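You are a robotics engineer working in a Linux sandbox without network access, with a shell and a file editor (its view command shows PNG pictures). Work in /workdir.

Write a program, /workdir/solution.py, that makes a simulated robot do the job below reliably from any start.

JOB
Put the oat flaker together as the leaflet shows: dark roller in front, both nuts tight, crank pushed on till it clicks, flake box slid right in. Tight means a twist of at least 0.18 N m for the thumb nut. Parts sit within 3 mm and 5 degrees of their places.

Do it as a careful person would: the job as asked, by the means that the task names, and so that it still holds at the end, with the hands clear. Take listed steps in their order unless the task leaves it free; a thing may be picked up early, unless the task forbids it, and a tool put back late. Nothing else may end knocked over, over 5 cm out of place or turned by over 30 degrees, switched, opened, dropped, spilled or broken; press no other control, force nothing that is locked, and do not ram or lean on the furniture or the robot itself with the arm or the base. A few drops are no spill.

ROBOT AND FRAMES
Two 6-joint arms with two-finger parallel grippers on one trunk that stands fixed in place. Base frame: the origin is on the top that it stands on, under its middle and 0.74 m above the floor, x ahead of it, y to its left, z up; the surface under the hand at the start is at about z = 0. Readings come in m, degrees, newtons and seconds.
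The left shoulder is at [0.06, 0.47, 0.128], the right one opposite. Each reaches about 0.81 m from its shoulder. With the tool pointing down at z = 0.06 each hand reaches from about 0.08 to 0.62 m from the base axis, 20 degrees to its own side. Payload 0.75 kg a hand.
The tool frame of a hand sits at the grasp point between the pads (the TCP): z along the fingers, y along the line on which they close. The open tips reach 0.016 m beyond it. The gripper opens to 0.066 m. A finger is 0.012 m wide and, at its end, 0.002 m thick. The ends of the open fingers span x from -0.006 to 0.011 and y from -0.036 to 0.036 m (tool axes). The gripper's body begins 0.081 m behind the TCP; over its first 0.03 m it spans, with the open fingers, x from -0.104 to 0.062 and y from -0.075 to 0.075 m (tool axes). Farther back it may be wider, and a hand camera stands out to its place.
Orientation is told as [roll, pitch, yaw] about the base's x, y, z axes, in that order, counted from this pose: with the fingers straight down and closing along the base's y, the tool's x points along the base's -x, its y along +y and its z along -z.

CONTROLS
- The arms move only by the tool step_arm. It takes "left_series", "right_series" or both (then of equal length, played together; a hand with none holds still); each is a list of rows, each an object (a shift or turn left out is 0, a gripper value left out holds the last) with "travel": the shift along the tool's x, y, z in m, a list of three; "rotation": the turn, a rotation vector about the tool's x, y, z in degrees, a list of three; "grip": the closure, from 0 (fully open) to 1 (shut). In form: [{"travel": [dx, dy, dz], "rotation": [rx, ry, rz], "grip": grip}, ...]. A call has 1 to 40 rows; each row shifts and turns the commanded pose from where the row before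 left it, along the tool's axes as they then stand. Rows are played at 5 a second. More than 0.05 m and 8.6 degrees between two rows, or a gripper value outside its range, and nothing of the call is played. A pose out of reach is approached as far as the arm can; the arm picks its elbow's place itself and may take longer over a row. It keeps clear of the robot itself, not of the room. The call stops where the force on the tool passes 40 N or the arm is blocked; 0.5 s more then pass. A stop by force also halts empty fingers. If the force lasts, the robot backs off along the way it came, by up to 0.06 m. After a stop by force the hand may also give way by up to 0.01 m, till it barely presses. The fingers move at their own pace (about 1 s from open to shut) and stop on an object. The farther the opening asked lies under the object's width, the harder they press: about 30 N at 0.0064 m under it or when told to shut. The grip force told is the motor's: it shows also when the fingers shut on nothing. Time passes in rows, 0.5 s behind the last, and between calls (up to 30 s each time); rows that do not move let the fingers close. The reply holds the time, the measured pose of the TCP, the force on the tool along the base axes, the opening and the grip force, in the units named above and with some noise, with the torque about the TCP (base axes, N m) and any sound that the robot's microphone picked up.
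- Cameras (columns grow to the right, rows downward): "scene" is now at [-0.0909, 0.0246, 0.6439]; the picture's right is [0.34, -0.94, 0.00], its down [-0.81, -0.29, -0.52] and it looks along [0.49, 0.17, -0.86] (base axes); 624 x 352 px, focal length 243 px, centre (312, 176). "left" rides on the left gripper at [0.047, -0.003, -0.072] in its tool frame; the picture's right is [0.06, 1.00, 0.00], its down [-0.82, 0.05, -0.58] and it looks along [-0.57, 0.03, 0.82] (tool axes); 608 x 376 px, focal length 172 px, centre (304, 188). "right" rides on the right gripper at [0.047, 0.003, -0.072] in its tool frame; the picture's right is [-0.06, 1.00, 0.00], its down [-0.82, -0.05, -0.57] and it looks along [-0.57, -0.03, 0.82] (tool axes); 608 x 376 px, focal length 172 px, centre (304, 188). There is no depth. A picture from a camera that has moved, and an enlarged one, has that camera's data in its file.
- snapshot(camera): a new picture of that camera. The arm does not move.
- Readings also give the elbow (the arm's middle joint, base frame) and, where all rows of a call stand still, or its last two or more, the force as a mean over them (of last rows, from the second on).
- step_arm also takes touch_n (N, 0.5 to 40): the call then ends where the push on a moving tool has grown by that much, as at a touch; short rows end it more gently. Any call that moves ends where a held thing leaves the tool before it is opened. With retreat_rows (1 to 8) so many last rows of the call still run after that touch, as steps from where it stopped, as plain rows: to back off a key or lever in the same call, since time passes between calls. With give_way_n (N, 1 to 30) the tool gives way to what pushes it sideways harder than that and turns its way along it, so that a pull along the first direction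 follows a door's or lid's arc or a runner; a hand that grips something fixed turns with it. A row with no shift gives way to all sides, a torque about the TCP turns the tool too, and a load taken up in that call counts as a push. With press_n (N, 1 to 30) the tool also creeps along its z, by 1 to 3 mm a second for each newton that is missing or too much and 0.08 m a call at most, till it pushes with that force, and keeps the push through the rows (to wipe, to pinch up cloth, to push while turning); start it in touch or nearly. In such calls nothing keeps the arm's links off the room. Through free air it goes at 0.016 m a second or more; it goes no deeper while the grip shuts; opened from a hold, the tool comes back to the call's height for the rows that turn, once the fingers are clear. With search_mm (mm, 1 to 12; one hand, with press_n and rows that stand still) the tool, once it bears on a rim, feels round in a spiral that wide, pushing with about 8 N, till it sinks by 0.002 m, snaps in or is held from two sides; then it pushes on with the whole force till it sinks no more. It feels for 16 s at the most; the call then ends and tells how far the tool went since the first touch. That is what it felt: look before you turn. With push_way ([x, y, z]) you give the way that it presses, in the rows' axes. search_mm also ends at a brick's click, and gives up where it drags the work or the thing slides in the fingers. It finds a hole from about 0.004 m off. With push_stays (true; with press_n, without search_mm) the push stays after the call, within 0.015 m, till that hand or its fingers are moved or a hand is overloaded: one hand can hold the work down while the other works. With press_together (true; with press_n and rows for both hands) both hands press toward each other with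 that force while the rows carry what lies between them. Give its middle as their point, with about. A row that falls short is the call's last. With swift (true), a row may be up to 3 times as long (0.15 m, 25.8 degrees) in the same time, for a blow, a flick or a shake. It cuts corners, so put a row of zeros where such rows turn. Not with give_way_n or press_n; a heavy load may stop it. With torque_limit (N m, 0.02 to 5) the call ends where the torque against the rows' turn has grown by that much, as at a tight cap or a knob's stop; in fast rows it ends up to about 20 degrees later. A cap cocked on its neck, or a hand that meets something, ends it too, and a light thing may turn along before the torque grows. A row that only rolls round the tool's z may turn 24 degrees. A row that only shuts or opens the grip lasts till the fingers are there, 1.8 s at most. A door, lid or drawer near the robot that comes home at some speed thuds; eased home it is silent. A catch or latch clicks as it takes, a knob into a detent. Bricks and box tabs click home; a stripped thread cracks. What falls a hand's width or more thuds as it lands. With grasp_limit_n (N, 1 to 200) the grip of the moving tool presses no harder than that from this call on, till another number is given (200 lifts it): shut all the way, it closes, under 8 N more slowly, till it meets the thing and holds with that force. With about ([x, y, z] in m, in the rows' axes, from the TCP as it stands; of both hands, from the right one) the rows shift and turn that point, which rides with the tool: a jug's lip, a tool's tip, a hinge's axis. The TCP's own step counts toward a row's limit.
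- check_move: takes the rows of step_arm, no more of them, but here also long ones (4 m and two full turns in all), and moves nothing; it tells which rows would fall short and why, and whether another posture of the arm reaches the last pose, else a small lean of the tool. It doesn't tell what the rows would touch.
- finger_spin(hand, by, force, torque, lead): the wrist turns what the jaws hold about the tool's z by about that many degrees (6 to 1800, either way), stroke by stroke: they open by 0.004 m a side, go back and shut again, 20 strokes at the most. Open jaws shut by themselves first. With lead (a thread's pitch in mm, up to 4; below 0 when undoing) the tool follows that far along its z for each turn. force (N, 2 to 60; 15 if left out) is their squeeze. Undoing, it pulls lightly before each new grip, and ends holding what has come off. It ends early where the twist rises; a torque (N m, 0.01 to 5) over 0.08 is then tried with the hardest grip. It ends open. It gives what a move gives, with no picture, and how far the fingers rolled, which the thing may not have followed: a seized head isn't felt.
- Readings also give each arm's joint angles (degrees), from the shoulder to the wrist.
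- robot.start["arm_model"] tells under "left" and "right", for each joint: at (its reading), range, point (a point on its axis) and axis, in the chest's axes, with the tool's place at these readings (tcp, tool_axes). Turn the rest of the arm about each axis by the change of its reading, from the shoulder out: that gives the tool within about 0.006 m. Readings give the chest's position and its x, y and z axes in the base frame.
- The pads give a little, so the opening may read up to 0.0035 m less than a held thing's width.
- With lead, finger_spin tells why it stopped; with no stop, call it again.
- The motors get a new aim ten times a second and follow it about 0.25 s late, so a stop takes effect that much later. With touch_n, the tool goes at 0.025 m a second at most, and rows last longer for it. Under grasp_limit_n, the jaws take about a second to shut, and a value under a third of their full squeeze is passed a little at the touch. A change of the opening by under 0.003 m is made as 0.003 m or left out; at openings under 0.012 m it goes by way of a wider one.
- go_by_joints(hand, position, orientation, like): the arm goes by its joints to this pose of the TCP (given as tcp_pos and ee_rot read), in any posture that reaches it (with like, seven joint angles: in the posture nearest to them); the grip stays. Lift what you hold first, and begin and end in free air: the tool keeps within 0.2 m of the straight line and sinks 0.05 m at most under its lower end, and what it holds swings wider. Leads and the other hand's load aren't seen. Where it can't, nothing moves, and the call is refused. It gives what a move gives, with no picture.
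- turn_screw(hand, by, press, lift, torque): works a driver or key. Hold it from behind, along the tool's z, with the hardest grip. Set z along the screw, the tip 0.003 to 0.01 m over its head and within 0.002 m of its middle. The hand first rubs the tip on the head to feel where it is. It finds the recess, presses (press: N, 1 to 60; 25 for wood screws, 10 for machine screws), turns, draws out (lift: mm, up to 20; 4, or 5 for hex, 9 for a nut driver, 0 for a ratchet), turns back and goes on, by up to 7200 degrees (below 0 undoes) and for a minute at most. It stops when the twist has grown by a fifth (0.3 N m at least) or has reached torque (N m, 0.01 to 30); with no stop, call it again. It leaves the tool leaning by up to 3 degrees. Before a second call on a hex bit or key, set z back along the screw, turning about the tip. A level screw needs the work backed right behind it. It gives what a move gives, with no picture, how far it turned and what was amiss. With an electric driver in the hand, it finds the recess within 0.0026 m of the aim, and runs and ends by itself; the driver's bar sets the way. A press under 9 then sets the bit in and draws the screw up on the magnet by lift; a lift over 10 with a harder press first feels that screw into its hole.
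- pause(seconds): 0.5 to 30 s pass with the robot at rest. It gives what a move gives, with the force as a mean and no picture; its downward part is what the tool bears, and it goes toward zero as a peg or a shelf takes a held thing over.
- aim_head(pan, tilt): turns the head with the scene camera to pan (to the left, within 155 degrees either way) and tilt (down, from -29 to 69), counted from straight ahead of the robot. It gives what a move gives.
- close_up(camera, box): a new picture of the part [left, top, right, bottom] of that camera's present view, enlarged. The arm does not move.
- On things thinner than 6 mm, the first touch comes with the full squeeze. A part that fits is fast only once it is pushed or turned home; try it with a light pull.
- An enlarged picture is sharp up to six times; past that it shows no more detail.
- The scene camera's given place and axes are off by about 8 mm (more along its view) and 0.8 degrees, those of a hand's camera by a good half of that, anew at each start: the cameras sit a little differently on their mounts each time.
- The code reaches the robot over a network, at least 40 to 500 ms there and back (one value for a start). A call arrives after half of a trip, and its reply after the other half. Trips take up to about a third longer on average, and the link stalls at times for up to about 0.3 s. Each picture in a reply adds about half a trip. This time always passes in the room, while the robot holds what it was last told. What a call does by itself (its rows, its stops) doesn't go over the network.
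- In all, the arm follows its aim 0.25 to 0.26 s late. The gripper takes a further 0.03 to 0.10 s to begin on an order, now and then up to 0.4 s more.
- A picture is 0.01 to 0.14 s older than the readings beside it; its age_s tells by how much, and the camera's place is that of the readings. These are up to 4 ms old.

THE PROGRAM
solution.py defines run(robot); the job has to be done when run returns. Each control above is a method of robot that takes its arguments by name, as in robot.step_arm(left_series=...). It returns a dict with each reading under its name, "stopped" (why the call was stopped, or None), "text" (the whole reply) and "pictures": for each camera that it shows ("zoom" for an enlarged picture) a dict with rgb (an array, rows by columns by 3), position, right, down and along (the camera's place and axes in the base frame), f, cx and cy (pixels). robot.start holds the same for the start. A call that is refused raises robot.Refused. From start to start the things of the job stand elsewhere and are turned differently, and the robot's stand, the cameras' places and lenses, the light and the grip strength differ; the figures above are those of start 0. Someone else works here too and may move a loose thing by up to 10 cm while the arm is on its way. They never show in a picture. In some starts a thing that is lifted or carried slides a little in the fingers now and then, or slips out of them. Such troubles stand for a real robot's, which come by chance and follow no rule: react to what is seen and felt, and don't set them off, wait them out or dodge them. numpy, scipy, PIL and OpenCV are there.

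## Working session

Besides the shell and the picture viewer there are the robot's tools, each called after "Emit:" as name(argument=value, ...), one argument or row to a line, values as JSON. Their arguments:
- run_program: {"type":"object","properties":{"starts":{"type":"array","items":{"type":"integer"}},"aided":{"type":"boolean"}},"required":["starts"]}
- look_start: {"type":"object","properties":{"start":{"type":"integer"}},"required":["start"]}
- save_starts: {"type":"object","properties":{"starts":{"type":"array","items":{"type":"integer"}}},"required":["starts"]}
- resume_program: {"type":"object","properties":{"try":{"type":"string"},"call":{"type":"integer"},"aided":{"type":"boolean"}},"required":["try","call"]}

Start 0 reads:
time_s: 0.0
left_tcp_pos: [0.3152, 0.1619, 0.2902]
left_ee_rot: [0.5, 0.4, -0.1]
left_contact_force: [0.0, -0.1, 0.0]
left_wrist_torque: [0.0, 0.02, -0.01]
left_width: 0.066
left_finger_force: 0.2
left_joint angles: [50.3, 10.3, 0.0, 64.7, 0.0, 105.6, 50.2]
left_elbow: [0.1318, 0.383, 0.4119]
right_tcp_pos: [0.2819, -0.0687, 0.2885]
right_ee_rot: [-0.7, 0.4, 0.1]
right_contact_force: [1.0, 0.4, 0.4]
right_wrist_torque: [0.02, 0.02, 0.04]
right_width: 0.066
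right_finger_force: 0.1
right_joint angles: [61.0, 25.9, 0.0, 41.2, 0.1, 113.7, 60.9]
right_elbow: [0.149, -0.308, 0.3719]
chest position: [0.0001, -0.0001, 0.1281]
chest axes: [[1.0, 0.0, 0.0], [0.0, 1.0, 0.0], [0.0, 0.0, 1.0]]
head pan, tilt: [19.6, 58.9]
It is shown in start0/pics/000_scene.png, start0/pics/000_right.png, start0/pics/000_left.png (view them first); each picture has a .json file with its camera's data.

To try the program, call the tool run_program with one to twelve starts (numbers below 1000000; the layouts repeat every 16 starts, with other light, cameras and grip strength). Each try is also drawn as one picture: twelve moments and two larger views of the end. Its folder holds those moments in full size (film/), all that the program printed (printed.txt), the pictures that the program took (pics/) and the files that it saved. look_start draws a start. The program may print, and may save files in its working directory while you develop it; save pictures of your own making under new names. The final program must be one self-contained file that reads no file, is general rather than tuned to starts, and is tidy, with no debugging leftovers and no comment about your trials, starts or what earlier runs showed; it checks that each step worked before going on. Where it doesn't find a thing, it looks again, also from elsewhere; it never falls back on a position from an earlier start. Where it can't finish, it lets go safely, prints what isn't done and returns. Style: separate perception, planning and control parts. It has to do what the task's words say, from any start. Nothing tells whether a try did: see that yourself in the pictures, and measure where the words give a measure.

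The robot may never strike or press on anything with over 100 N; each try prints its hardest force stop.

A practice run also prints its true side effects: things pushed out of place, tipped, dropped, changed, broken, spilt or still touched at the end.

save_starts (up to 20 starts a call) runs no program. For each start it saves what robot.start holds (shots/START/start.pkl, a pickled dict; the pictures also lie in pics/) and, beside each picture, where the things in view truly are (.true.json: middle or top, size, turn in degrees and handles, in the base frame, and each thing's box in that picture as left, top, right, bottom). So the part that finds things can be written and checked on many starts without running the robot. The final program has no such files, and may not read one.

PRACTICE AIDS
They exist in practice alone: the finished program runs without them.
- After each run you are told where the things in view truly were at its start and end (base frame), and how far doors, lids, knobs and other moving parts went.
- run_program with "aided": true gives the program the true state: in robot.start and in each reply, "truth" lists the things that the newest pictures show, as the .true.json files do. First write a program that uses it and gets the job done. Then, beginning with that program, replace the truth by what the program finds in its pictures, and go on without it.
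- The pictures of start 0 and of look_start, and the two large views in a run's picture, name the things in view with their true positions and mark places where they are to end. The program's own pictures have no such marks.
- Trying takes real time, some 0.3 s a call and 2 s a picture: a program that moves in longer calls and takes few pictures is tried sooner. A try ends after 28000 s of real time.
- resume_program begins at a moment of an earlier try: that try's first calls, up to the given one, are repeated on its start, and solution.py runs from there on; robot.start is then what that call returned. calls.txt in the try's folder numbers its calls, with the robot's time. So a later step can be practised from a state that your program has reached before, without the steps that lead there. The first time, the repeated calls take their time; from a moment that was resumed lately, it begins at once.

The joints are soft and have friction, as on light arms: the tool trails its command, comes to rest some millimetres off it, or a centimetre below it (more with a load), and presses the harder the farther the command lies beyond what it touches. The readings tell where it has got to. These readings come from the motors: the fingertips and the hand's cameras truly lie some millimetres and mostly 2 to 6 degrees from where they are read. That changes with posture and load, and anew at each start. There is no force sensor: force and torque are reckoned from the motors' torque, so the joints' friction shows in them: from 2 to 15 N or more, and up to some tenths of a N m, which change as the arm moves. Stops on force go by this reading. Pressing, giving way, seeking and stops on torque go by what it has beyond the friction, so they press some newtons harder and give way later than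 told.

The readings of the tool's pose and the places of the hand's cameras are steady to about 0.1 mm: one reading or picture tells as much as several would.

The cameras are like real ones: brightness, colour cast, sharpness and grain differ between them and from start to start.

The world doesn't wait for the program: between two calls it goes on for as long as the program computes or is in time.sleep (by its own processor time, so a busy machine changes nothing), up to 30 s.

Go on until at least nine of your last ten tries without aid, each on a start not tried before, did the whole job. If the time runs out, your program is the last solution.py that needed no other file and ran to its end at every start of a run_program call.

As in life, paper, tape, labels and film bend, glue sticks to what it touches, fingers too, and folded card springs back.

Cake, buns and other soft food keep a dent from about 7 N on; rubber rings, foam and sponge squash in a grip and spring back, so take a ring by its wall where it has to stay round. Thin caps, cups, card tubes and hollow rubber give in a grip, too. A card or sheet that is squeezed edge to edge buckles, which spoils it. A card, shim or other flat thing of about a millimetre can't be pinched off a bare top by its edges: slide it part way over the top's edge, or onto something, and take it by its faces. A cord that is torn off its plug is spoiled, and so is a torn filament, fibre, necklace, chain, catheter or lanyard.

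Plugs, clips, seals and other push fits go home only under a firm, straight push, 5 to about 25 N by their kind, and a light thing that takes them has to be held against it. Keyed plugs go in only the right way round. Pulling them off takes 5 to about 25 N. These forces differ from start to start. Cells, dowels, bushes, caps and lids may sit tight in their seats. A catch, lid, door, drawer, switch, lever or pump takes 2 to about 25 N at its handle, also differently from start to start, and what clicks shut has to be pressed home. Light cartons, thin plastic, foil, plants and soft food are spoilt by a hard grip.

```bash
cd /workdir; ls -laR . | head -50; cat start0/pics/*.json; nproc; free -g; python3 -c "import cv2, scipy, numpy; print(cv2.__version__, scipy.__version__, numpy.__version__)"; pip list 2>/dev/null
```

```text
.:
total 16
drwxr-xr-x  4 agent agent 4096 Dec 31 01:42 .
drwxr-xr-x 22 root  root  4096 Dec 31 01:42 ..
drwxr-xr-x  2 agent agent 4096 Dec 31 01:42 pics
drwxr-xr-x  3 agent agent 4096 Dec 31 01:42 start0

./pics:
total 8
drwxr-xr-x 2 agent agent 4096 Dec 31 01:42 .
drwxr-xr-x 4 agent agent 4096 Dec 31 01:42 ..

./start0:
total 12
drwxr-xr-x 3 agent agent 4096 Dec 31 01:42 .
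drwxr-xr-x 4 agent agent 4096 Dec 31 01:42 ..
drwxr-xr-x 2 agent agent 4096 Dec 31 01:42 pics

./start0/pics:
total 948
drwxr-xr-x 2 agent agent   4096 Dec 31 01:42 .
drwxr-xr-x 3 agent agent   4096 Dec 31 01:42 ..
-rw-r--r-- 1 agent agent    196 Jan  1  1970 000_left.json
-rw-r--r-- 1 agent agent 265769 Jan  1  1970 000_left.png
-rw-r--r-- 1 agent agent    198 Jan  1  1970 000_right.json
-rw-r--r-- 1 agent agent 319605 Jan  1  1970 000_right.png
-rw-r--r-- 1 agent agent    199 Jan  1  1970 000_scene.json
-rw-r--r-- 1 agent agent 359690 Jan  1  1970 000_scene.png
{"position": [0.2688, 0.1583, 0.3622], "right": [-0.058, 0.9983, 0.0096], "down": [0.8206, 0.0422, 0.5699], "along": [0.5685, 0.041, -0.8216], "f": 171.7, "cx": 304.0, "cy": 188.0, "age_s": 0.042}{"position": [0.2348, -0.0651, 0.3605], "right": [0.0582, 0.9982, -0.012], "down": [0.8208, -0.041, 0.5698], "along": [0.5683, -0.043, -0.8217], "f": 171.7, "cx": 304.0, "cy": 188.0, "age_s": 0.026}{"position": [-0.0909, 0.0246, 0.6439], "right": [0.3355, -0.9421, 0.0], "down": [-0.8063, -0.2871, -0.5171], "along": [0.4871, 0.1735, -0.8559], "f": 242.8, "cx": 312.0, "cy": 176.0, "age_s": 0.039}2
               total        used        free      shared  buff/cache   available
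Mem:               3           0           3           0           0           3
Swap:              0           0           0
4.12.0 1.16.1 2.3.5
```

View /workdir/start0/pics/000_scene.png

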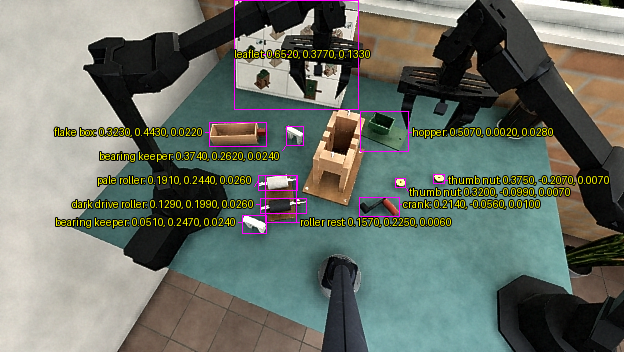

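View /workdir/start0/pics/000_right.png

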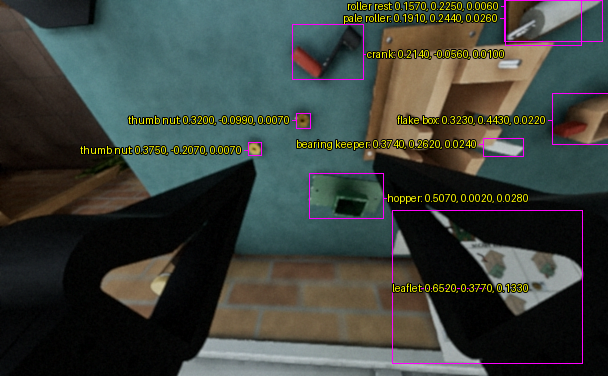

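View /workdir/start0/pics/000_left.png

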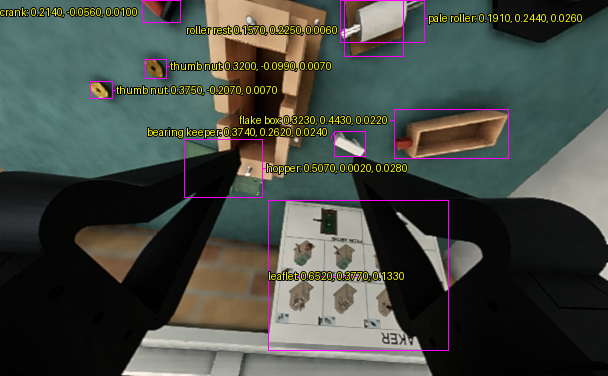

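Emit:
save_starts(
  starts=[0,1,2,3,4,5,6,7,8,9,10,11,12,13,14,15],
)

```text
shots/0: start.pkl, pics/000_scene.true.json, pics/000_right.true.json, pics/000_left.true.json
shots/1: start.pkl, pics/000_scene.true.json, pics/000_right.true.json, pics/000_left.true.json
shots/2: start.pkl, pics/000_scene.true.json, pics/000_right.true.json, pics/000_left.true.json
shots/3: start.pkl, pics/000_scene.true.json, pics/000_right.true.json, pics/000_left.true.json
shots/4: start.pkl, pics/000_scene.true.json, pics/000_right.true.json, pics/000_left.true.json
shots/5: start.pkl, pics/000_scene.true.json, pics/000_right.true.json, pics/000_left.true.json
shots/6: start.pkl, pics/000_scene.true.json, pics/000_right.true.json, pics/000_left.true.json
shots/7: start.pkl, pics/000_scene.true.json, pics/000_right.true.json, pics/000_left.true.json
shots/8: start.pkl, pics/000_scene.true.json, pics/000_right.true.json, pics/000_left.true.json
shots/9: start.pkl, pics/000_scene.true.json, pics/000_right.true.json, pics/000_left.true.json
shots/10: start.pkl, pics/000_scene.true.json, pics/000_right.true.json, pics/000_left.true.json
shots/11: start.pkl, pics/000_scene.true.json, pics/000_right.true.json, pics/000_left.true.json
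shots/12: start.pkl, pics/000_scene.true.json, pics/000_right.true.json, pics/000_left.true.json
shots/13: start.pkl, pics/000_scene.true.json, pics/000_right.true.json, pics/000_left.true.json
shots/14: start.pkl, pics/000_scene.true.json, pics/000_right.true.json, pics/000_left.true.json
shots/15: start.pkl, pics/000_scene.true.json, pics/000_right.true.json, pics/000_left.true.json
```

Emit:
look_start(
  start=1,
)

```text
time_s: 0.0
left_tcp_pos: [0.3222, 0.2672, 0.2905]
left_ee_rot: [0.4, 0.4, -0.1]
left_contact_force: [-0.2, 0.2, 1.4]
left_wrist_torque: [0.03, 0.01, 0.02]
left_width: 0.0661
left_finger_force: 0.1
left_joint angles: [37.7, -3.8, 0.0, 82.5, 0.0, 101.9, 37.6]
left_elbow: [0.0909, 0.4459, 0.431]
right_tcp_pos: [0.2895, -0.0388, 0.2886]
right_ee_rot: [0.5, -0.3, 0.1]
right_contact_force: [0.4, 0.4, -0.7]
right_wrist_torque: [0.01, 0.01, 0.01]
right_width: 0.0661
right_finger_force: 0.0
right_joint angles: [62.0, 39.7, 0.0, 16.4, 0.1, 123.4, 61.9]
right_elbow: [0.1718, -0.26, 0.321]
chest position: [-0.0001, -0.0, 0.128]
chest axes: [[1.0, 0.0, 0.0], [0.0, 1.0, 0.0], [0.0, 0.0, 1.0]]
head pan, tilt: [7.4, 58.1]
pictures: runs/002_start1/pics/000_scene.png, runs/002_start1/pics/000_right.png, runs/002_start1/pics/000_left.png
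```

```bash
cd /workdir; cat shots/0/pics/000_scene.true.json; echo; python3 -c "
import pickle
s=pickle.load(open('shots/0/start.pkl','rb'))
for k,v in s.items():
    if k=='pictures':
        for c,p in v.items(): print(c,{a:(b.shape if a=='rgb' else b) for a,b in p.items()})
    else: print(k,repr(v))
"; ls -R runs shots/0
```

```text
{"time_s": 0.0, "things": [{"name": "dark drive roller", "centre": [0.129, 0.199, 0.026], "size": [0.036, 0.036, 0.129], "yaw": -151.0, "tilt": 90, "foot_top_z": [0.007, 0.045], "box": [260, 198, 306, 213]}, {"name": "pale roller", "centre": [0.191, 0.244, 0.026], "size": [0.036, 0.036, 0.112], "yaw": -151.0, "tilt": 90, "foot_top_z": [0.007, 0.045], "box": [258, 175, 297, 190]}, {"name": "bearing keeper", "centre": [0.374, 0.262, 0.024], "size": [0.016, 0.06, 0.048], "yaw": -14.0, "tilt": 0, "foot_top_z": [0.0, 0.048], "box": [286, 126, 303, 145]}, {"name": "bearing keeper", "centre": [0.051, 0.247, 0.024], "size": [0.016, 0.06, 0.048], "yaw": 177.0, "tilt": 0, "foot_top_z": [0.0, 0.048], "box": [242, 215, 266, 233]}, {"name": "hopper", "centre": [0.507, 0.002, 0.028], "size": [0.094, 0.18, 0.056], "yaw": -10.0, "tilt": 0, "foot_top_z": [0.0, 0.056], "box": [360, 111, 408, 151]}, {"name": "flake box", "centre": [0.323, 0.443, 0.022], "size": [0.058, 0.178, 0.044], "yaw": 22.0, "tilt": 0, "foot_top_z": [0.0, 0.044], "box": [209, 122, 266, 146]}, {"name": "thumb nut", "centre": [0.375, -0.207, 0.007], "size": [0.026, 0.025, 0.014], "yaw": -119.0, "tilt": 0, "foot_top_z": [0.0, 0.014], "box": [433, 174, 444, 183]}, {"name": "thumb nut", "centre": [0.32, -0.099, 0.007], "size": [0.026, 0.025, 0.014], "yaw": -139.0, "tilt": 0, "foot_top_z": [0.0, 0.014], "box": [395, 178, 405, 187]}, {"name": "crank", "centre": [0.214, -0.056, 0.01], "size":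 [0.082, 0.02, 0.078], "yaw": -37.0, "tilt": 90, "foot_top_z": [-0.001, 0.02], "box": [359, 197, 399, 216]}, {"name": "roller rest", "centre": [0.157, 0.225, 0.006], "size": [0.08, 0.14, 0.012], "yaw": -61.0, "tilt": 0, "foot_top_z": [0.0, 0.012], "box": [265, 175, 296, 222]}, {"name": "leaflet", "centre": [0.652, 0.377, 0.133], "size": [0.42, 0.193, 0.265], "yaw": -86.0, "tilt": 0, "foot_top_z": [0.0, 0.265], "box": [234, 0, 358, 109]}]}
stopped None
text 'time_s: 0.0\nleft_tcp_pos: [0.3152, 0.1619, 0.2902]\nleft_ee_rot: [0.5, 0.4, -0.1]\nleft_contact_force: [0.0, -0.1, 0.0]\nleft_wrist_torque: [0.0, 0.02, -0.01]\nleft_width: 0.066\nleft_finger_force: 0.2\nleft_joint angles: [50.3, 10.3, 0.0, 64.7, 0.0, 105.6, 50.2]\nleft_elbow: [0.1318, 0.383, 0.4119]\nright_tcp_pos: [0.2819, -0.0687, 0.2885]\nright_ee_rot: [-0.7, 0.4, 0.1]\nright_contact_force: [1.0, 0.4, 0.4]\nright_wrist_torque: [0.02, 0.02, 0.04]\nright_width: 0.066\nright_finger_force: 0.1\nright_joint angles: [61.0, 25.9, 0.0, 41.2, 0.1, 113.7, 60.9]\nright_elbow: [0.149, -0.308, 0.3719]\nchest position: [0.0001, -0.0001, 0.1281]\nchest axes: [[1.0, 0.0, 0.0], [0.0, 1.0, 0.0], [0.0, 0.0, 1.0]]\nhead pan, tilt: [19.6, 58.9]'
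time_s 0.0
left_tcp_pos [0.3152, 0.1619, 0.2902]
left_ee_rot [0.5, 0.4, -0.1]
left_contact_force [0.0, -0.1, 0.0]
left_wrist_torque [0.0, 0.02, -0.01]
left_width 0.066
left_finger_force 0.2
left_joint angles [50.3, 10.3, 0.0, 64.7, 0.0, 105.6, 50.2]
left_elbow [0.1318, 0.383, 0.4119]
right_tcp_pos [0.2819, -0.0687, 0.2885]
right_ee_rot [-0.7, 0.4, 0.1]
right_contact_force [1.0, 0.4, 0.4]
right_wrist_torque [0.02, 0.02, 0.04]
right_width 0.066
right_finger_force 0.1
right_joint angles [61.0, 25.9, 0.0, 41.2, 0.1, 113.7, 60.9]
right_elbow [0.149, -0.308, 0.3719]
chest position [0.0001, -0.0001, 0.1281]
chest axes [[1.0, 0.0, 0.0], [0.0, 1.0, 0.0], [0.0, 0.0, 1.0]]
head pan, tilt [19.6, 58.9]
scene {'position': array([-0.0909,  0.0246,  0.6439]), 'right': array([ 0.3355, -0.9421,  0.    ]), 'down': array([-0.8063, -0.2871, -0.5171]), 'along': array([ 0.4871,  0.1735, -0.8559]), 'f': 242.8, 'cx': 312.0, 'cy': 176.0, 'age_s': 0.039, 'rgb': (352, 624, 3)}
right {'position': array([ 0.2348, -0.0651,  0.3605]), 'right': array([ 0.0582,  0.9982, -0.012 ]), 'down': array([ 0.8208, -0.041 ,  0.5698]), 'along': array([ 0.5683, -0.043 , -0.8217]), 'f': 171.7, 'cx': 304.0, 'cy': 188.0, 'age_s': 0.026, 'rgb': (376, 608, 3)}
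left {'position': array([0.2688, 0.1583, 0.3622]), 'right': array([-0.058 ,  0.9983,  0.0096]), 'down': array([0.8206, 0.0422, 0.5699]), 'along': array([ 0.5685,  0.041 , -0.8216]), 'f': 171.7, 'cx': 304.0, 'cy': 188.0, 'age_s': 0.042, 'rgb': (376, 608, 3)}
arm_model {'left': {'at': [50.34, 10.34, 0.0, 64.74, 0.01, 105.59, 50.21], 'range': [[-175.0, 175.0], [-104.0, 70.0], [0.0, 0.0], [2.0, 178.0], [-175.0, 175.0], [-105.0, 126.0], [-175.0, 175.0]], 'point': [[0.06, 0.47, -0.048], [0.06, 0.47, 0.0], [0.06, 0.47, 0.0], [0.1318, 0.3834, 0.2845], [0.2551, 0.2347, 0.336], [0.3168, 0.1603, 0.3617], [0.316, 0.1612, 0.257]], 'axis': [[0.0, 0.0, -1.0], [0.7699, 0.6382, 0.0], [0.0, 0.0, 0.0], [0.7699, 0.6382, 0.0], [-0.6167, 0.7439, -0.2575], [0.7699, 0.6382, -0.0002], [0.0076, -0.0089, 0.9999]], 'slides': [False, False, False, False, False, False, False], 'tcp': [0.3153, 0.162, 0.162], 'tool_axes': [[-1.0, 0.0016, 0.0068], [0.0017, 1.0, 0.0088], [-0.0068, 0.0088, -0.9999]]}, 'right': {'at': [61.04, 25.95, 0.0, 41.18, 0.07, 113.68, 60.94], 'range': [[-175.0, 175.0], [-104.0, 70.0], [0.0, 0.0], [2.0, 178.0], [-175.0, 175.0], [-105.0, 126.0], [-175.0, 175.0]], 'point': [[0.06, -0.47, -0.048], [0.06, -0.47, 0.0], [0.06, -0.47, 0.0], [0.1495, -0.3083, 0.2437], [0.2387, -0.1471, 0.3215], [0.2834, -0.0665, 0.3603], [0.2825, -0.0677, 0.2556]], 'axis': [[0.0, 0.0, 1.0], [-0.8749, 0.4843, 0.0], [0.0, 0.0, 0.0], [-0.8749, 0.4843, 0.0], [0.4462, 0.8062, 0.3886], [-0.8752, 0.4838, 0.0011], [-0.0078, -0.0118, -0.9999]], 'slides': [False, False, False, False, False, False, False], 'tcp': [0.2819, -0.0688, 0.1606], 'tool_axes': [[-1.0, -0.0013, 0.007], [-0.0014, 0.9999, -0.0118], [-0.007, -0.0118, -0.9999]]}}
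runs:
002_start1

runs/002_start1:
pics

runs/002_start1/pics:
000_left.json
000_left.png
000_right.json
000_right.png
000_scene.json
000_scene.png

shots/0:
pics
start.pkl

shots/0/pics:
000_left.json
000_left.png
000_left.true.json
000_right.json
000_right.png
000_right.true.json
000_scene.json
000_scene.png
000_scene.true.json
```

View /workdir/runs/002_start1/pics/000_scene.png

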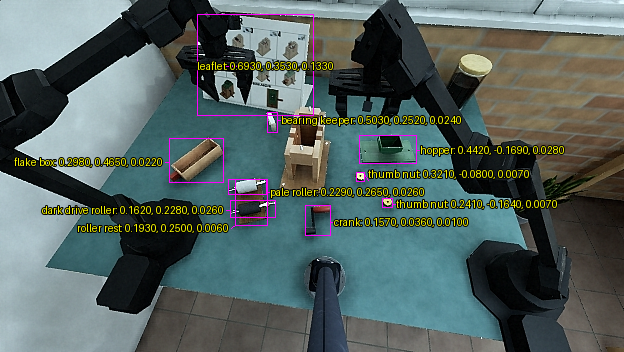

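```bash
cd /workdir; mkdir -p tmp; python3 -c "
import pickle, json, numpy as np, cv2
ims=[]
for i in range(16):
    s=pickle.load(open(f'shots/{i}/start.pkl','rb'))
    im=s['pictures']['scene']['rgb'][:,:,::-1].copy()
    cv2.putText(im,str(i),(5,25),0,0.8,(0,0,255),2)
    ims.append(im)
    th={}
    for c in ['scene','left','right']:
        for t in json.load(open(f'shots/{i}/pics/000_{c}.true.json'))['things']:
            th[(t['name'],tuple(t['centre']))]=t
    print('---',i,s['head pan, tilt'],s['pictures']['scene']['position'], s['pictures']['scene']['f'], s['pictures']['left']['f'])
    for k in sorted(th): print('  ',k[0],k[1],th[k]['yaw'],th[k]['size'])
for j in range(2):
    cv2.imwrite(f'tmp/m{j}.png',np.vstack([np.hstack(ims[j*8+2*k:j*8+2*k+2]) for k in range(4)]))
"
```

```text
--- 0 [19.6, 58.9] [-0.0909  0.0246  0.6439] 242.8 171.7
   bearing keeper (0.051, 0.247, 0.024) 177.0 [0.016, 0.06, 0.048]
   bearing keeper (0.374, 0.262, 0.024) -14.0 [0.016, 0.06, 0.048]
   crank (0.214, -0.056, 0.01) -37.0 [0.082, 0.02, 0.078]
   dark drive roller (0.129, 0.199, 0.026) -151.0 [0.036, 0.036, 0.129]
   flake box (0.323, 0.443, 0.022) 22.0 [0.058, 0.178, 0.044]
   hopper (0.507, 0.002, 0.028) -10.0 [0.094, 0.18, 0.056]
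   leaflet (0.652, 0.377, 0.133) -86.0 [0.42, 0.193, 0.265]
   pale roller (0.191, 0.244, 0.026) -151.0 [0.036, 0.036, 0.112]
   roller rest (0.157, 0.225, 0.006) -61.0 [0.08, 0.14, 0.012]
   thumb nut (0.32, -0.099, 0.007) -139.0 [0.026, 0.025, 0.014]
   thumb nut (0.375, -0.207, 0.007) -119.0 [0.026, 0.025, 0.014]
--- 1 [7.4, 58.1] [-0.0863  0.0095  0.645 ] 233.1 171.7
   bearing keeper (0.503, 0.252, 0.024) 120.0 [0.016, 0.06, 0.048]
   bearing keeper (0.514, 0.159, 0.024) -126.0 [0.016, 0.06, 0.048]
   crank (0.157, 0.036, 0.01) 13.0 [0.082, 0.02, 0.078]
   dark drive roller (0.162, 0.228, 0.026) -158.0 [0.036, 0.036, 0.129]
   flake box (0.298, 0.465, 0.022) -121.0 [0.058, 0.178, 0.044]
   hopper (0.442, -0.169, 0.028) -171.0 [0.094, 0.18, 0.056]
   leaflet (0.693, 0.353, 0.133) -97.0 [0.42, 0.193, 0.265]
   pale roller (0.229, 0.265, 0.026) -158.0 [0.036, 0.036, 0.112]
   roller rest (0.193, 0.25, 0.006) -68.0 [0.08, 0.14, 0.012]
   thumb nut (0.241, -0.164, 0.007) 146.0 [0.026, 0.025, 0.014]
   thumb nut (0.321, -0.08, 0.007) -58.0 [0.026, 0.025, 0.014]
--- 2 [23.4, 58.2] [-0.0919  0.0295  0.6448] 224.7 171.7
   bearing keeper (0.106, 0.106, 0.024) 170.0 [0.016, 0.06, 0.048]
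   bearing keeper (0.463, 0.029, 0.024) 119.0 [0.016, 0.06, 0.048]
   crank (0.231, -0.079, 0.01) -31.0 [0.082, 0.02, 0.078]
   dark drive roller (0.307, 0.231, 0.026) -172.0 [0.036, 0.036, 0.129]
   flake box (0.356, 0.482, 0.022) -13.0 [0.058, 0.178, 0.044]
   hopper (0.489, -0.099, 0.028) 58.0 [0.094, 0.18, 0.056]
   leaflet (0.579, 0.313, 0.133) -88.0 [0.42, 0.193, 0.265]
   pale roller (0.381, 0.25, 0.026) -172.0 [0.036, 0.036, 0.112]
   roller rest (0.342, 0.245, 0.006) -82.0 [0.08, 0.14, 0.012]
   thumb nut (0.142, -0.188, 0.007) -61.0 [0.026, 0.025, 0.014]
   thumb nut (0.339, -0.154, 0.007) 14.0 [0.026, 0.025, 0.014]
--- 3 [9.5, 54.3] [-0.0822  0.0131  0.6499] 220.4 171.7
   bearing keeper (0.275, 0.267, 0.024) 50.0 [0.016, 0.06, 0.048]
   bearing keeper (0.372, 0.256, 0.024) -21.0 [0.016, 0.06, 0.048]
   crank (0.102, -0.183, 0.01) 16.0 [0.082, 0.02, 0.078]
   dark drive roller (0.181, 0.108, 0.026) 176.0 [0.036, 0.036, 0.129]
   flake box (0.14, 0.29, 0.022) -56.0 [0.058, 0.178, 0.044]
   hopper (0.422, -0.245, 0.028) 110.0 [0.094, 0.18, 0.056]
   leaflet (0.528, 0.094, 0.133) -94.0 [0.42, 0.193, 0.265]
   pale roller (0.258, 0.11, 0.026) 176.0 [0.036, 0.036, 0.112]
   roller rest (0.218, 0.113, 0.006) -94.0 [0.08, 0.14, 0.012]
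   thumb nut (0.192, -0.28, 0.007) -64.0 [0.026, 0.025, 0.014]
   thumb nut (0.274, -0.342, 0.007) -51.0 [0.026, 0.025, 0.014]
--- 4 [15.2, 52.4] [-0.0817  0.0213  0.6527] 280.6 171.7
   bearing keeper (0.436, 0.141, 0.024) 146.0 [0.016, 0.06, 0.048]
   bearing keeper (0.441, 0.252, 0.024) -124.0 [0.016, 0.06, 0.048]
   crank (0.272, -0.161, 0.01) -22.0 [0.082, 0.02, 0.078]
   dark drive roller (0.196, 0.213, 0.026) 149.0 [0.036, 0.036, 0.129]
   flake box (0.245, 0.432, 0.022) 158.0 [0.058, 0.178, 0.044]
   hopper (0.483, -0.176, 0.028) 34.0 [0.094, 0.18, 0.056]
   pale roller (0.266, 0.181, 0.026) 149.0 [0.036, 0.036, 0.112]
   roller rest (0.232, 0.201, 0.006) -121.0 [0.08, 0.14, 0.012]
   thumb nut (0.221, -0.276, 0.007) -100.0 [0.026, 0.025, 0.014]
   thumb nut (0.327, -0.26, 0.007) 83.0 [0.026, 0.025, 0.014]
--- 5 [15.2, 63.0] [-0.0945  0.0178  0.6388] 264.9 171.7
   bearing keeper (0.378, 0.361, 0.024) 119.0 [0.016, 0.06, 0.048]
   bearing keeper (0.488, 0.135, 0.024) -11.0 [0.016, 0.06, 0.048]
   crank (0.117, 0.025, 0.01) 23.0 [0.082, 0.02, 0.078]
   dark drive roller (0.121, 0.246, 0.026) -180.0 [0.036, 0.036, 0.129]
   flake box (0.318, 0.47, 0.022) 73.0 [0.058, 0.178, 0.044]
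   hopper (0.526, -0.071, 0.028) -28.0 [0.094, 0.18, 0.056]
   lid (0.67, -0.43, 0.167) -90.0 [0.1, 0.1, 0.025]
   pale roller (0.197, 0.255, 0.026) -180.0 [0.036, 0.036, 0.112]
   roller rest (0.158, 0.255, 0.006) -90.0 [0.08, 0.14, 0.012]
   thumb nut (0.201, -0.105, 0.007) 31.0 [0.026, 0.025, 0.014]
   thumb nut (0.361, -0.091, 0.007) -132.0 [0.026, 0.025, 0.014]
--- 6 [26.6, 57.9] [-0.0933  0.0334  0.6452] 212.6 171.7
   bearing keeper (0.196, 0.161, 0.024) 101.0 [0.016, 0.06, 0.048]
   bearing keeper (0.558, 0.122, 0.024) 33.0 [0.016, 0.06, 0.048]
   crank (0.147, -0.007, 0.01) 8.0 [0.082, 0.02, 0.078]
   dark drive roller (0.381, 0.199, 0.026) -152.0 [0.036, 0.036, 0.129]
   flake box (0.305, 0.494, 0.022) 180.0 [0.058, 0.178, 0.044]
   hopper (0.553, -0.073, 0.028) 130.0 [0.094, 0.18, 0.056]
   pale roller (0.444, 0.243, 0.026) -152.0 [0.036, 0.036, 0.112]
   roller rest (0.409, 0.224, 0.006) -62.0 [0.08, 0.14, 0.012]
   thumb nut (0.27, -0.201, 0.007) -110.0 [0.026, 0.025, 0.014]
   thumb nut (0.318, -0.208, 0.007) -104.0 [0.026, 0.025, 0.014]
--- 7 [21.9, 62.4] [-0.0962  0.0257  0.6395] 241.4 171.7
   bearing keeper (0.418, 0.19, 0.024) 87.0 [0.016, 0.06, 0.048]
   bearing keeper (0.484, 0.236, 0.024) -99.0 [0.016, 0.06, 0.048]
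   crank (0.351, -0.131, 0.01) 21.0 [0.082, 0.02, 0.078]
   dark drive roller (0.159, 0.179, 0.026) -162.0 [0.036, 0.036, 0.129]
   flake box (0.284, 0.449, 0.022) 154.0 [0.058, 0.178, 0.044]
   hopper (0.546, -0.223, 0.028) 49.0 [0.094, 0.18, 0.056]
   pale roller (0.229, 0.211, 0.026) -162.0 [0.036, 0.036, 0.112]
   roller rest (0.191, 0.199, 0.006) -72.0 [0.08, 0.14, 0.012]
   thumb nut (0.234, -0.221, 0.007) -82.0 [0.026, 0.025, 0.014]
   thumb nut (0.317, -0.236, 0.007) 120.0 [0.026, 0.025, 0.014]
--- 8 [12.1, 61.2] [-0.0912  0.0146  0.641 ] 244.9 171.7
   bearing keeper (0.401, 0.173, 0.024) -179.0 [0.016, 0.06, 0.048]
   bearing keeper (0.53, 0.025, 0.024) -119.0 [0.016, 0.06, 0.048]
   crank (0.16, -0.089, 0.01) 27.0 [0.082, 0.02, 0.078]
   dark drive roller (0.178, 0.282, 0.026) 173.0 [0.036, 0.036, 0.129]
   flake box (0.266, 0.456, 0.022) 121.0 [0.058, 0.178, 0.044]
   hopper (0.48, -0.133, 0.028) -13.0 [0.094, 0.18, 0.056]
   pale roller (0.254, 0.281, 0.026) 173.0 [0.036, 0.036, 0.112]
   roller rest (0.215, 0.286, 0.006) -97.0 [0.08, 0.14, 0.012]
   thumb nut (0.156, -0.234, 0.007) -45.0 [0.026, 0.025, 0.014]
   thumb nut (0.231, -0.195, 0.007) -105.0 [0.026, 0.025, 0.014]
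--- 9 [11.7, 64.1] [-0.095   0.0134  0.6376] 247.6 171.7
   bearing keeper (0.296, -0.139, 0.024) 73.0 [0.016, 0.06, 0.048]
   bearing keeper (0.383, 0.165, 0.024) 144.0 [0.016, 0.06, 0.048]
   crank (0.092, -0.227, 0.01) 27.0 [0.082, 0.02, 0.078]
   dark drive roller (0.216, 0.128, 0.026) -171.0 [0.036, 0.036, 0.129]
   flake box (0.335, 0.316, 0.022) 14.0 [0.058, 0.178, 0.044]
   glass storage jar (0.62, -0.58, 0.082) -90.0 [0.1, 0.1, 0.164]
   hopper (0.451, -0.207, 0.028) 84.0 [0.094, 0.18, 0.056]
   leaflet (0.535, 0.15, 0.133) -91.0 [0.42, 0.193, 0.265]
   lid (0.62, -0.58, 0.167) -90.0 [0.1, 0.1, 0.025]
   pale roller (0.289, 0.149, 0.026) -171.0 [0.036, 0.036, 0.112]
   thumb nut (0.225, -0.212, 0.007) -105.0 [0.026, 0.025, 0.014]
   thumb nut (0.286, -0.198, 0.007) -107.0 [0.026, 0.025, 0.014]
--- 10 [1.7, 65.4] [-0.0954  0.0019  0.6361] 280.4 171.7
   bearing keeper (0.407, -0.143, 0.024) 49.0 [0.016, 0.06, 0.048]
   bearing keeper (0.492, 0.123, 0.024) -10.0 [0.016, 0.06, 0.048]
   crank (0.147, -0.125, 0.01) 36.0 [0.082, 0.02, 0.078]
   dark drive roller (0.292, 0.155, 0.026) -157.0 [0.036, 0.036, 0.129]
   flake box (0.252, 0.354, 0.022) -126.0 [0.058, 0.178, 0.044]
   hopper (0.216, -0.387, 0.028) -174.0 [0.094, 0.18, 0.056]
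   pale roller (0.358, 0.193, 0.026) -157.0 [0.036, 0.036, 0.112]
   roller rest (0.322, 0.177, 0.006) -67.0 [0.08, 0.14, 0.012]
   thumb nut (0.343, -0.302, 0.007) -81.0 [0.026, 0.025, 0.014]
   thumb nut (0.375, -0.388, 0.007) -60.0 [0.026, 0.025, 0.014]
--- 11 [3.8, 59.2] [-0.0872  0.0049  0.6435] 263.9 171.7
   bearing keeper (0.407, 0.127, 0.024) 68.0 [0.016, 0.06, 0.048]
   bearing keeper (0.499, 0.081, 0.024) -155.0 [0.016, 0.06, 0.048]
   crank (0.205, -0.205, 0.01) -16.0 [0.082, 0.02, 0.078]
   dark drive roller (0.127, 0.146, 0.026) -176.0 [0.036, 0.036, 0.129]
   flake box (0.375, 0.337, 0.022) 76.0 [0.058, 0.178, 0.044]
   hopper (0.452, -0.218, 0.028) 21.0 [0.094, 0.18, 0.056]
   leaflet (0.65, 0.23, 0.133) -90.0 [0.42, 0.193, 0.265]
   pale roller (0.202, 0.16, 0.026) -176.0 [0.036, 0.036, 0.112]
   roller rest (0.162, 0.157, 0.006) -86.0 [0.08, 0.14, 0.012]
   thumb nut (0.23, -0.302, 0.007) 69.0 [0.026, 0.025, 0.014]
   thumb nut (0.34, -0.212, 0.007) -100.0 [0.026, 0.025, 0.014]
--- 12 [10.9, 58.2] [-0.0872  0.0141  0.6448] 275.4 171.7
   bearing keeper (0.368, 0.197, 0.024) 44.0 [0.016, 0.06, 0.048]
   bearing keeper (0.492, 0.063, 0.024) 50.0 [0.016, 0.06, 0.048]
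   crank (0.148, -0.077, 0.01) -21.0 [0.082, 0.02, 0.078]
   dark drive roller (0.153, 0.258, 0.026) 154.0 [0.036, 0.036, 0.129]
   flake box (0.357, 0.358, 0.022) 175.0 [0.058, 0.178, 0.044]
   hopper (0.517, -0.07, 0.028) 54.0 [0.094, 0.18, 0.056]
   leaflet (0.62, 0.37, 0.133) -87.0 [0.42, 0.193, 0.265]
   pale roller (0.225, 0.232, 0.026) 154.0 [0.036, 0.036, 0.112]
   roller rest (0.189, 0.25, 0.006) -116.0 [0.08, 0.14, 0.012]
   thumb nut (0.302, -0.122, 0.007) -67.0 [0.026, 0.025, 0.014]
   thumb nut (0.388, -0.233, 0.007) -177.0 [0.026, 0.025, 0.014]
--- 13 [16.7, 57.5] [-0.0881  0.0216  0.6457] 229.4 171.7
   bearing keeper (0.474, 0.4, 0.024) -31.0 [0.016, 0.06, 0.048]
   bearing keeper (0.561, 0.097, 0.024) -98.0 [0.016, 0.06, 0.048]
   crank (0.331, -0.142, 0.01) 0.0 [0.082, 0.02, 0.078]
   dark drive roller (0.248, 0.208, 0.026) -171.0 [0.036, 0.036, 0.129]
   flake box (0.329, 0.412, 0.022) -123.0 [0.058, 0.178, 0.044]
   hopper (0.538, -0.08, 0.028) 142.0 [0.094, 0.18, 0.056]
   pale roller (0.322, 0.228, 0.026) -171.0 [0.036, 0.036, 0.112]
   roller rest (0.283, 0.222, 0.006) -81.0 [0.08, 0.14, 0.012]
   thumb nut (0.202, -0.192, 0.007) -73.0 [0.026, 0.025, 0.014]
   thumb nut (0.423, -0.232, 0.007) -55.0 [0.026, 0.025, 0.014]
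--- 14 [-3.0, 65.6] [-0.0958 -0.0034  0.6359] 215.6 171.7
   bearing keeper (0.296, 0.314, 0.024) 115.0 [0.016, 0.06, 0.048]
   bearing keeper (0.339, 0.414, 0.024) -88.0 [0.016, 0.06, 0.048]
   crank (0.142, -0.059, 0.01) -27.0 [0.082, 0.02, 0.078]
   dark drive roller (0.218, 0.188, 0.026) -167.0 [0.036, 0.036, 0.129]
   flake box (0.422, 0.319, 0.022) 176.0 [0.058, 0.178, 0.044]
   hopper (0.493, -0.189, 0.028) 98.0 [0.094, 0.18, 0.056]
   leaflet (0.618, 0.323, 0.133) -104.0 [0.42, 0.193, 0.265]
   pale roller (0.29, 0.214, 0.026) -167.0 [0.036, 0.036, 0.112]
   roller rest (0.252, 0.205, 0.006) -77.0 [0.08, 0.14, 0.012]
   thumb nut (0.25, -0.176, 0.007) 93.0 [0.026, 0.025, 0.014]
   thumb nut (0.257, -0.242, 0.007) -99.0 [0.026, 0.025, 0.014]
--- 15 [18.7, 58.4] [-0.0899  0.0238  0.6446] 214.3 171.7
   bearing keeper (0.114, 0.129, 0.024) 134.0 [0.016, 0.06, 0.048]
   bearing keeper (0.442, 0.196, 0.024) 15.0 [0.016, 0.06, 0.048]
   crank (0.217, -0.056, 0.01) -32.0 [0.082, 0.02, 0.078]
   dark drive roller (0.269, 0.265, 0.026) -179.0 [0.036, 0.036, 0.129]
   flake box (0.314, 0.458, 0.022) 12.0 [0.058, 0.178, 0.044]
   hopper (0.383, -0.102, 0.028) -22.0 [0.094, 0.18, 0.056]
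   leaflet (0.593, 0.406, 0.133) -93.0 [0.42, 0.193, 0.265]
   pale roller (0.344, 0.275, 0.026) -179.0 [0.036, 0.036, 0.112]
   roller rest (0.305, 0.274, 0.006) -89.0 [0.08, 0.14, 0.012]
   thumb nut (0.191, -0.199, 0.007) 179.0 [0.026, 0.025, 0.014]
   thumb nut (0.237, -0.203, 0.007) -104.0 [0.026, 0.025, 0.014]
```

View /workdir/tmp/m0.png

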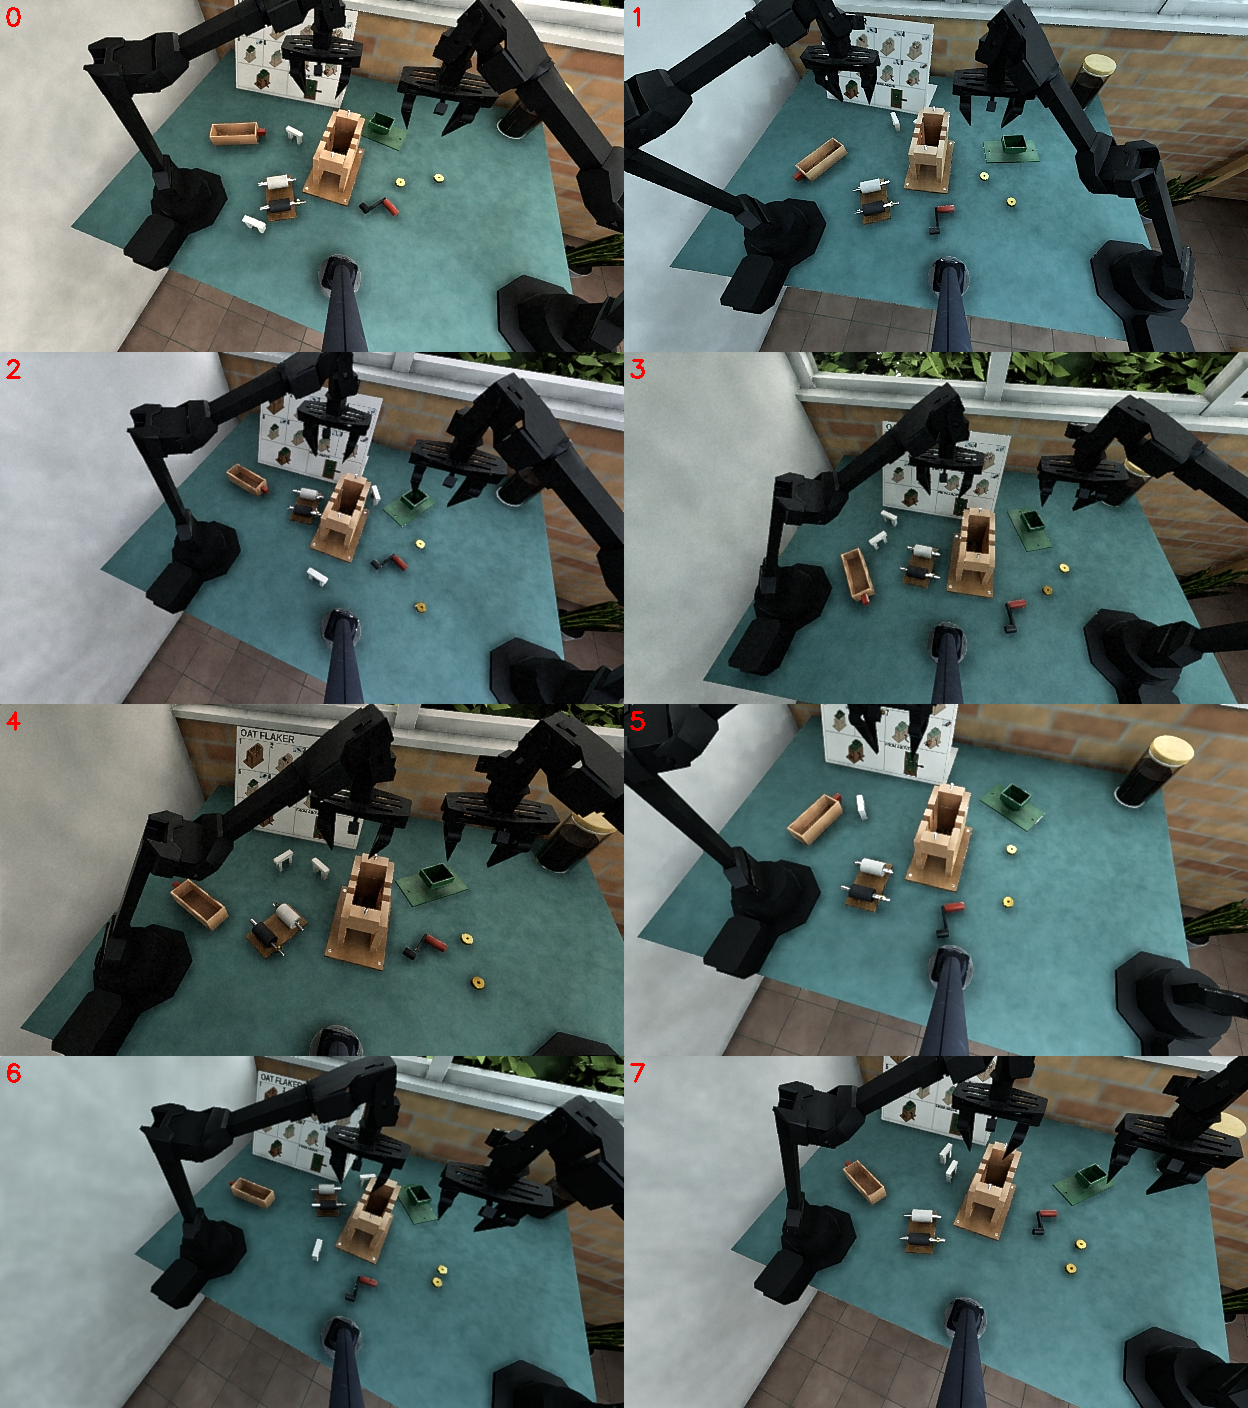

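View /workdir/tmp/m1.png

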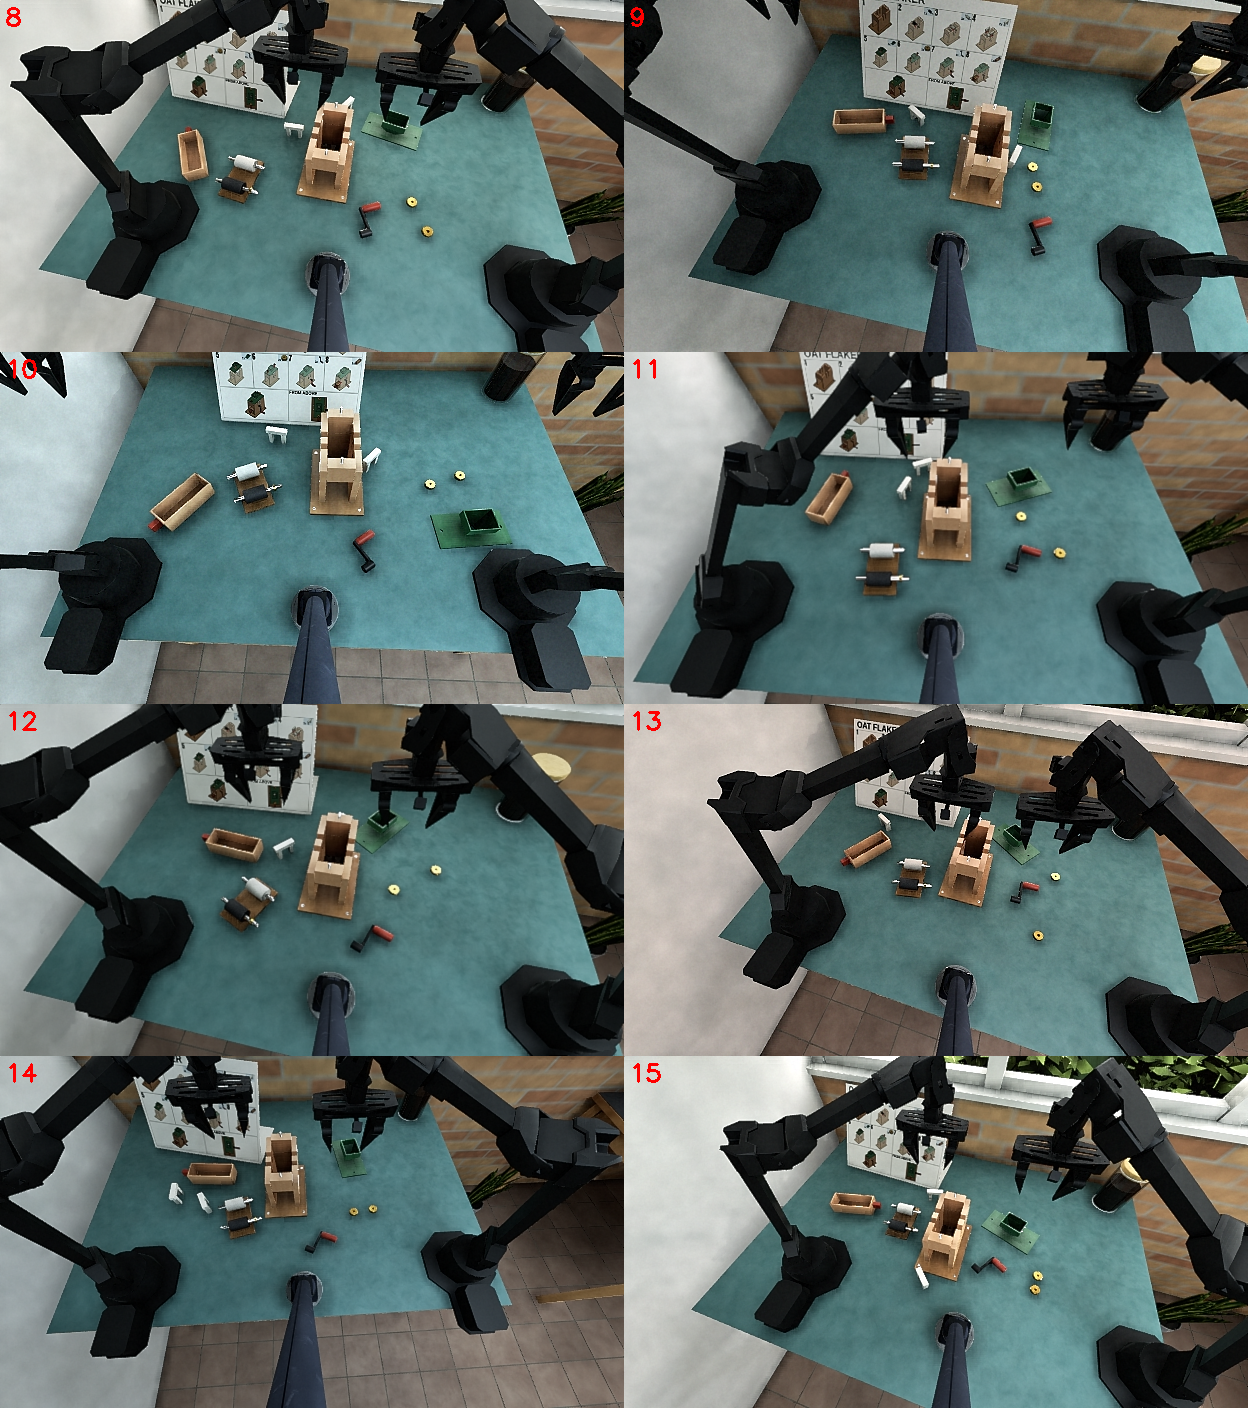

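```bash
cd /workdir; cat > solution.py <<'EOF'
import numpy as np, cv2, pickle
def run(robot):
    print(robot.start.get('truth'))
    print([m for m in dir(robot) if not m.startswith('_')])
    r=robot.aim_head(pan=14,tilt=40)
    print(r['text'], list(r['pictures']))
    r=robot.snapshot(camera='scene')
    r=robot.close_up(camera='scene',box=[200,80,420,260])
    for b in ([230,110,334,170],[300,110,404,170],[230,150,334,210],[300,150,404,210],[230,190,334,250],[300,190,404,250]):
        r=robot.close_up(camera='scene',box=b)
        p=r['pictures']['zoom']; print(p['rgb'].shape,p['f'],p['cx'],p['cy'],p['along'],r.get('time_s'))
    r=robot.aim_head(pan=11.7,tilt=64)
    for b in ([310,100,400,215],[255,125,330,185],[195,95,310,140],[385,90,445,150],[385,205,445,260],[380,140,440,200]):
        r=robot.close_up(camera='scene',box=b)
        p=r['pictures']['zoom']; print(p['rgb'].shape,p['f'],p['cx'],p['cy'],p['along'],r.get('time_s'))
    print(r.get('truth'))
EOF
```

```text
(no output)
```

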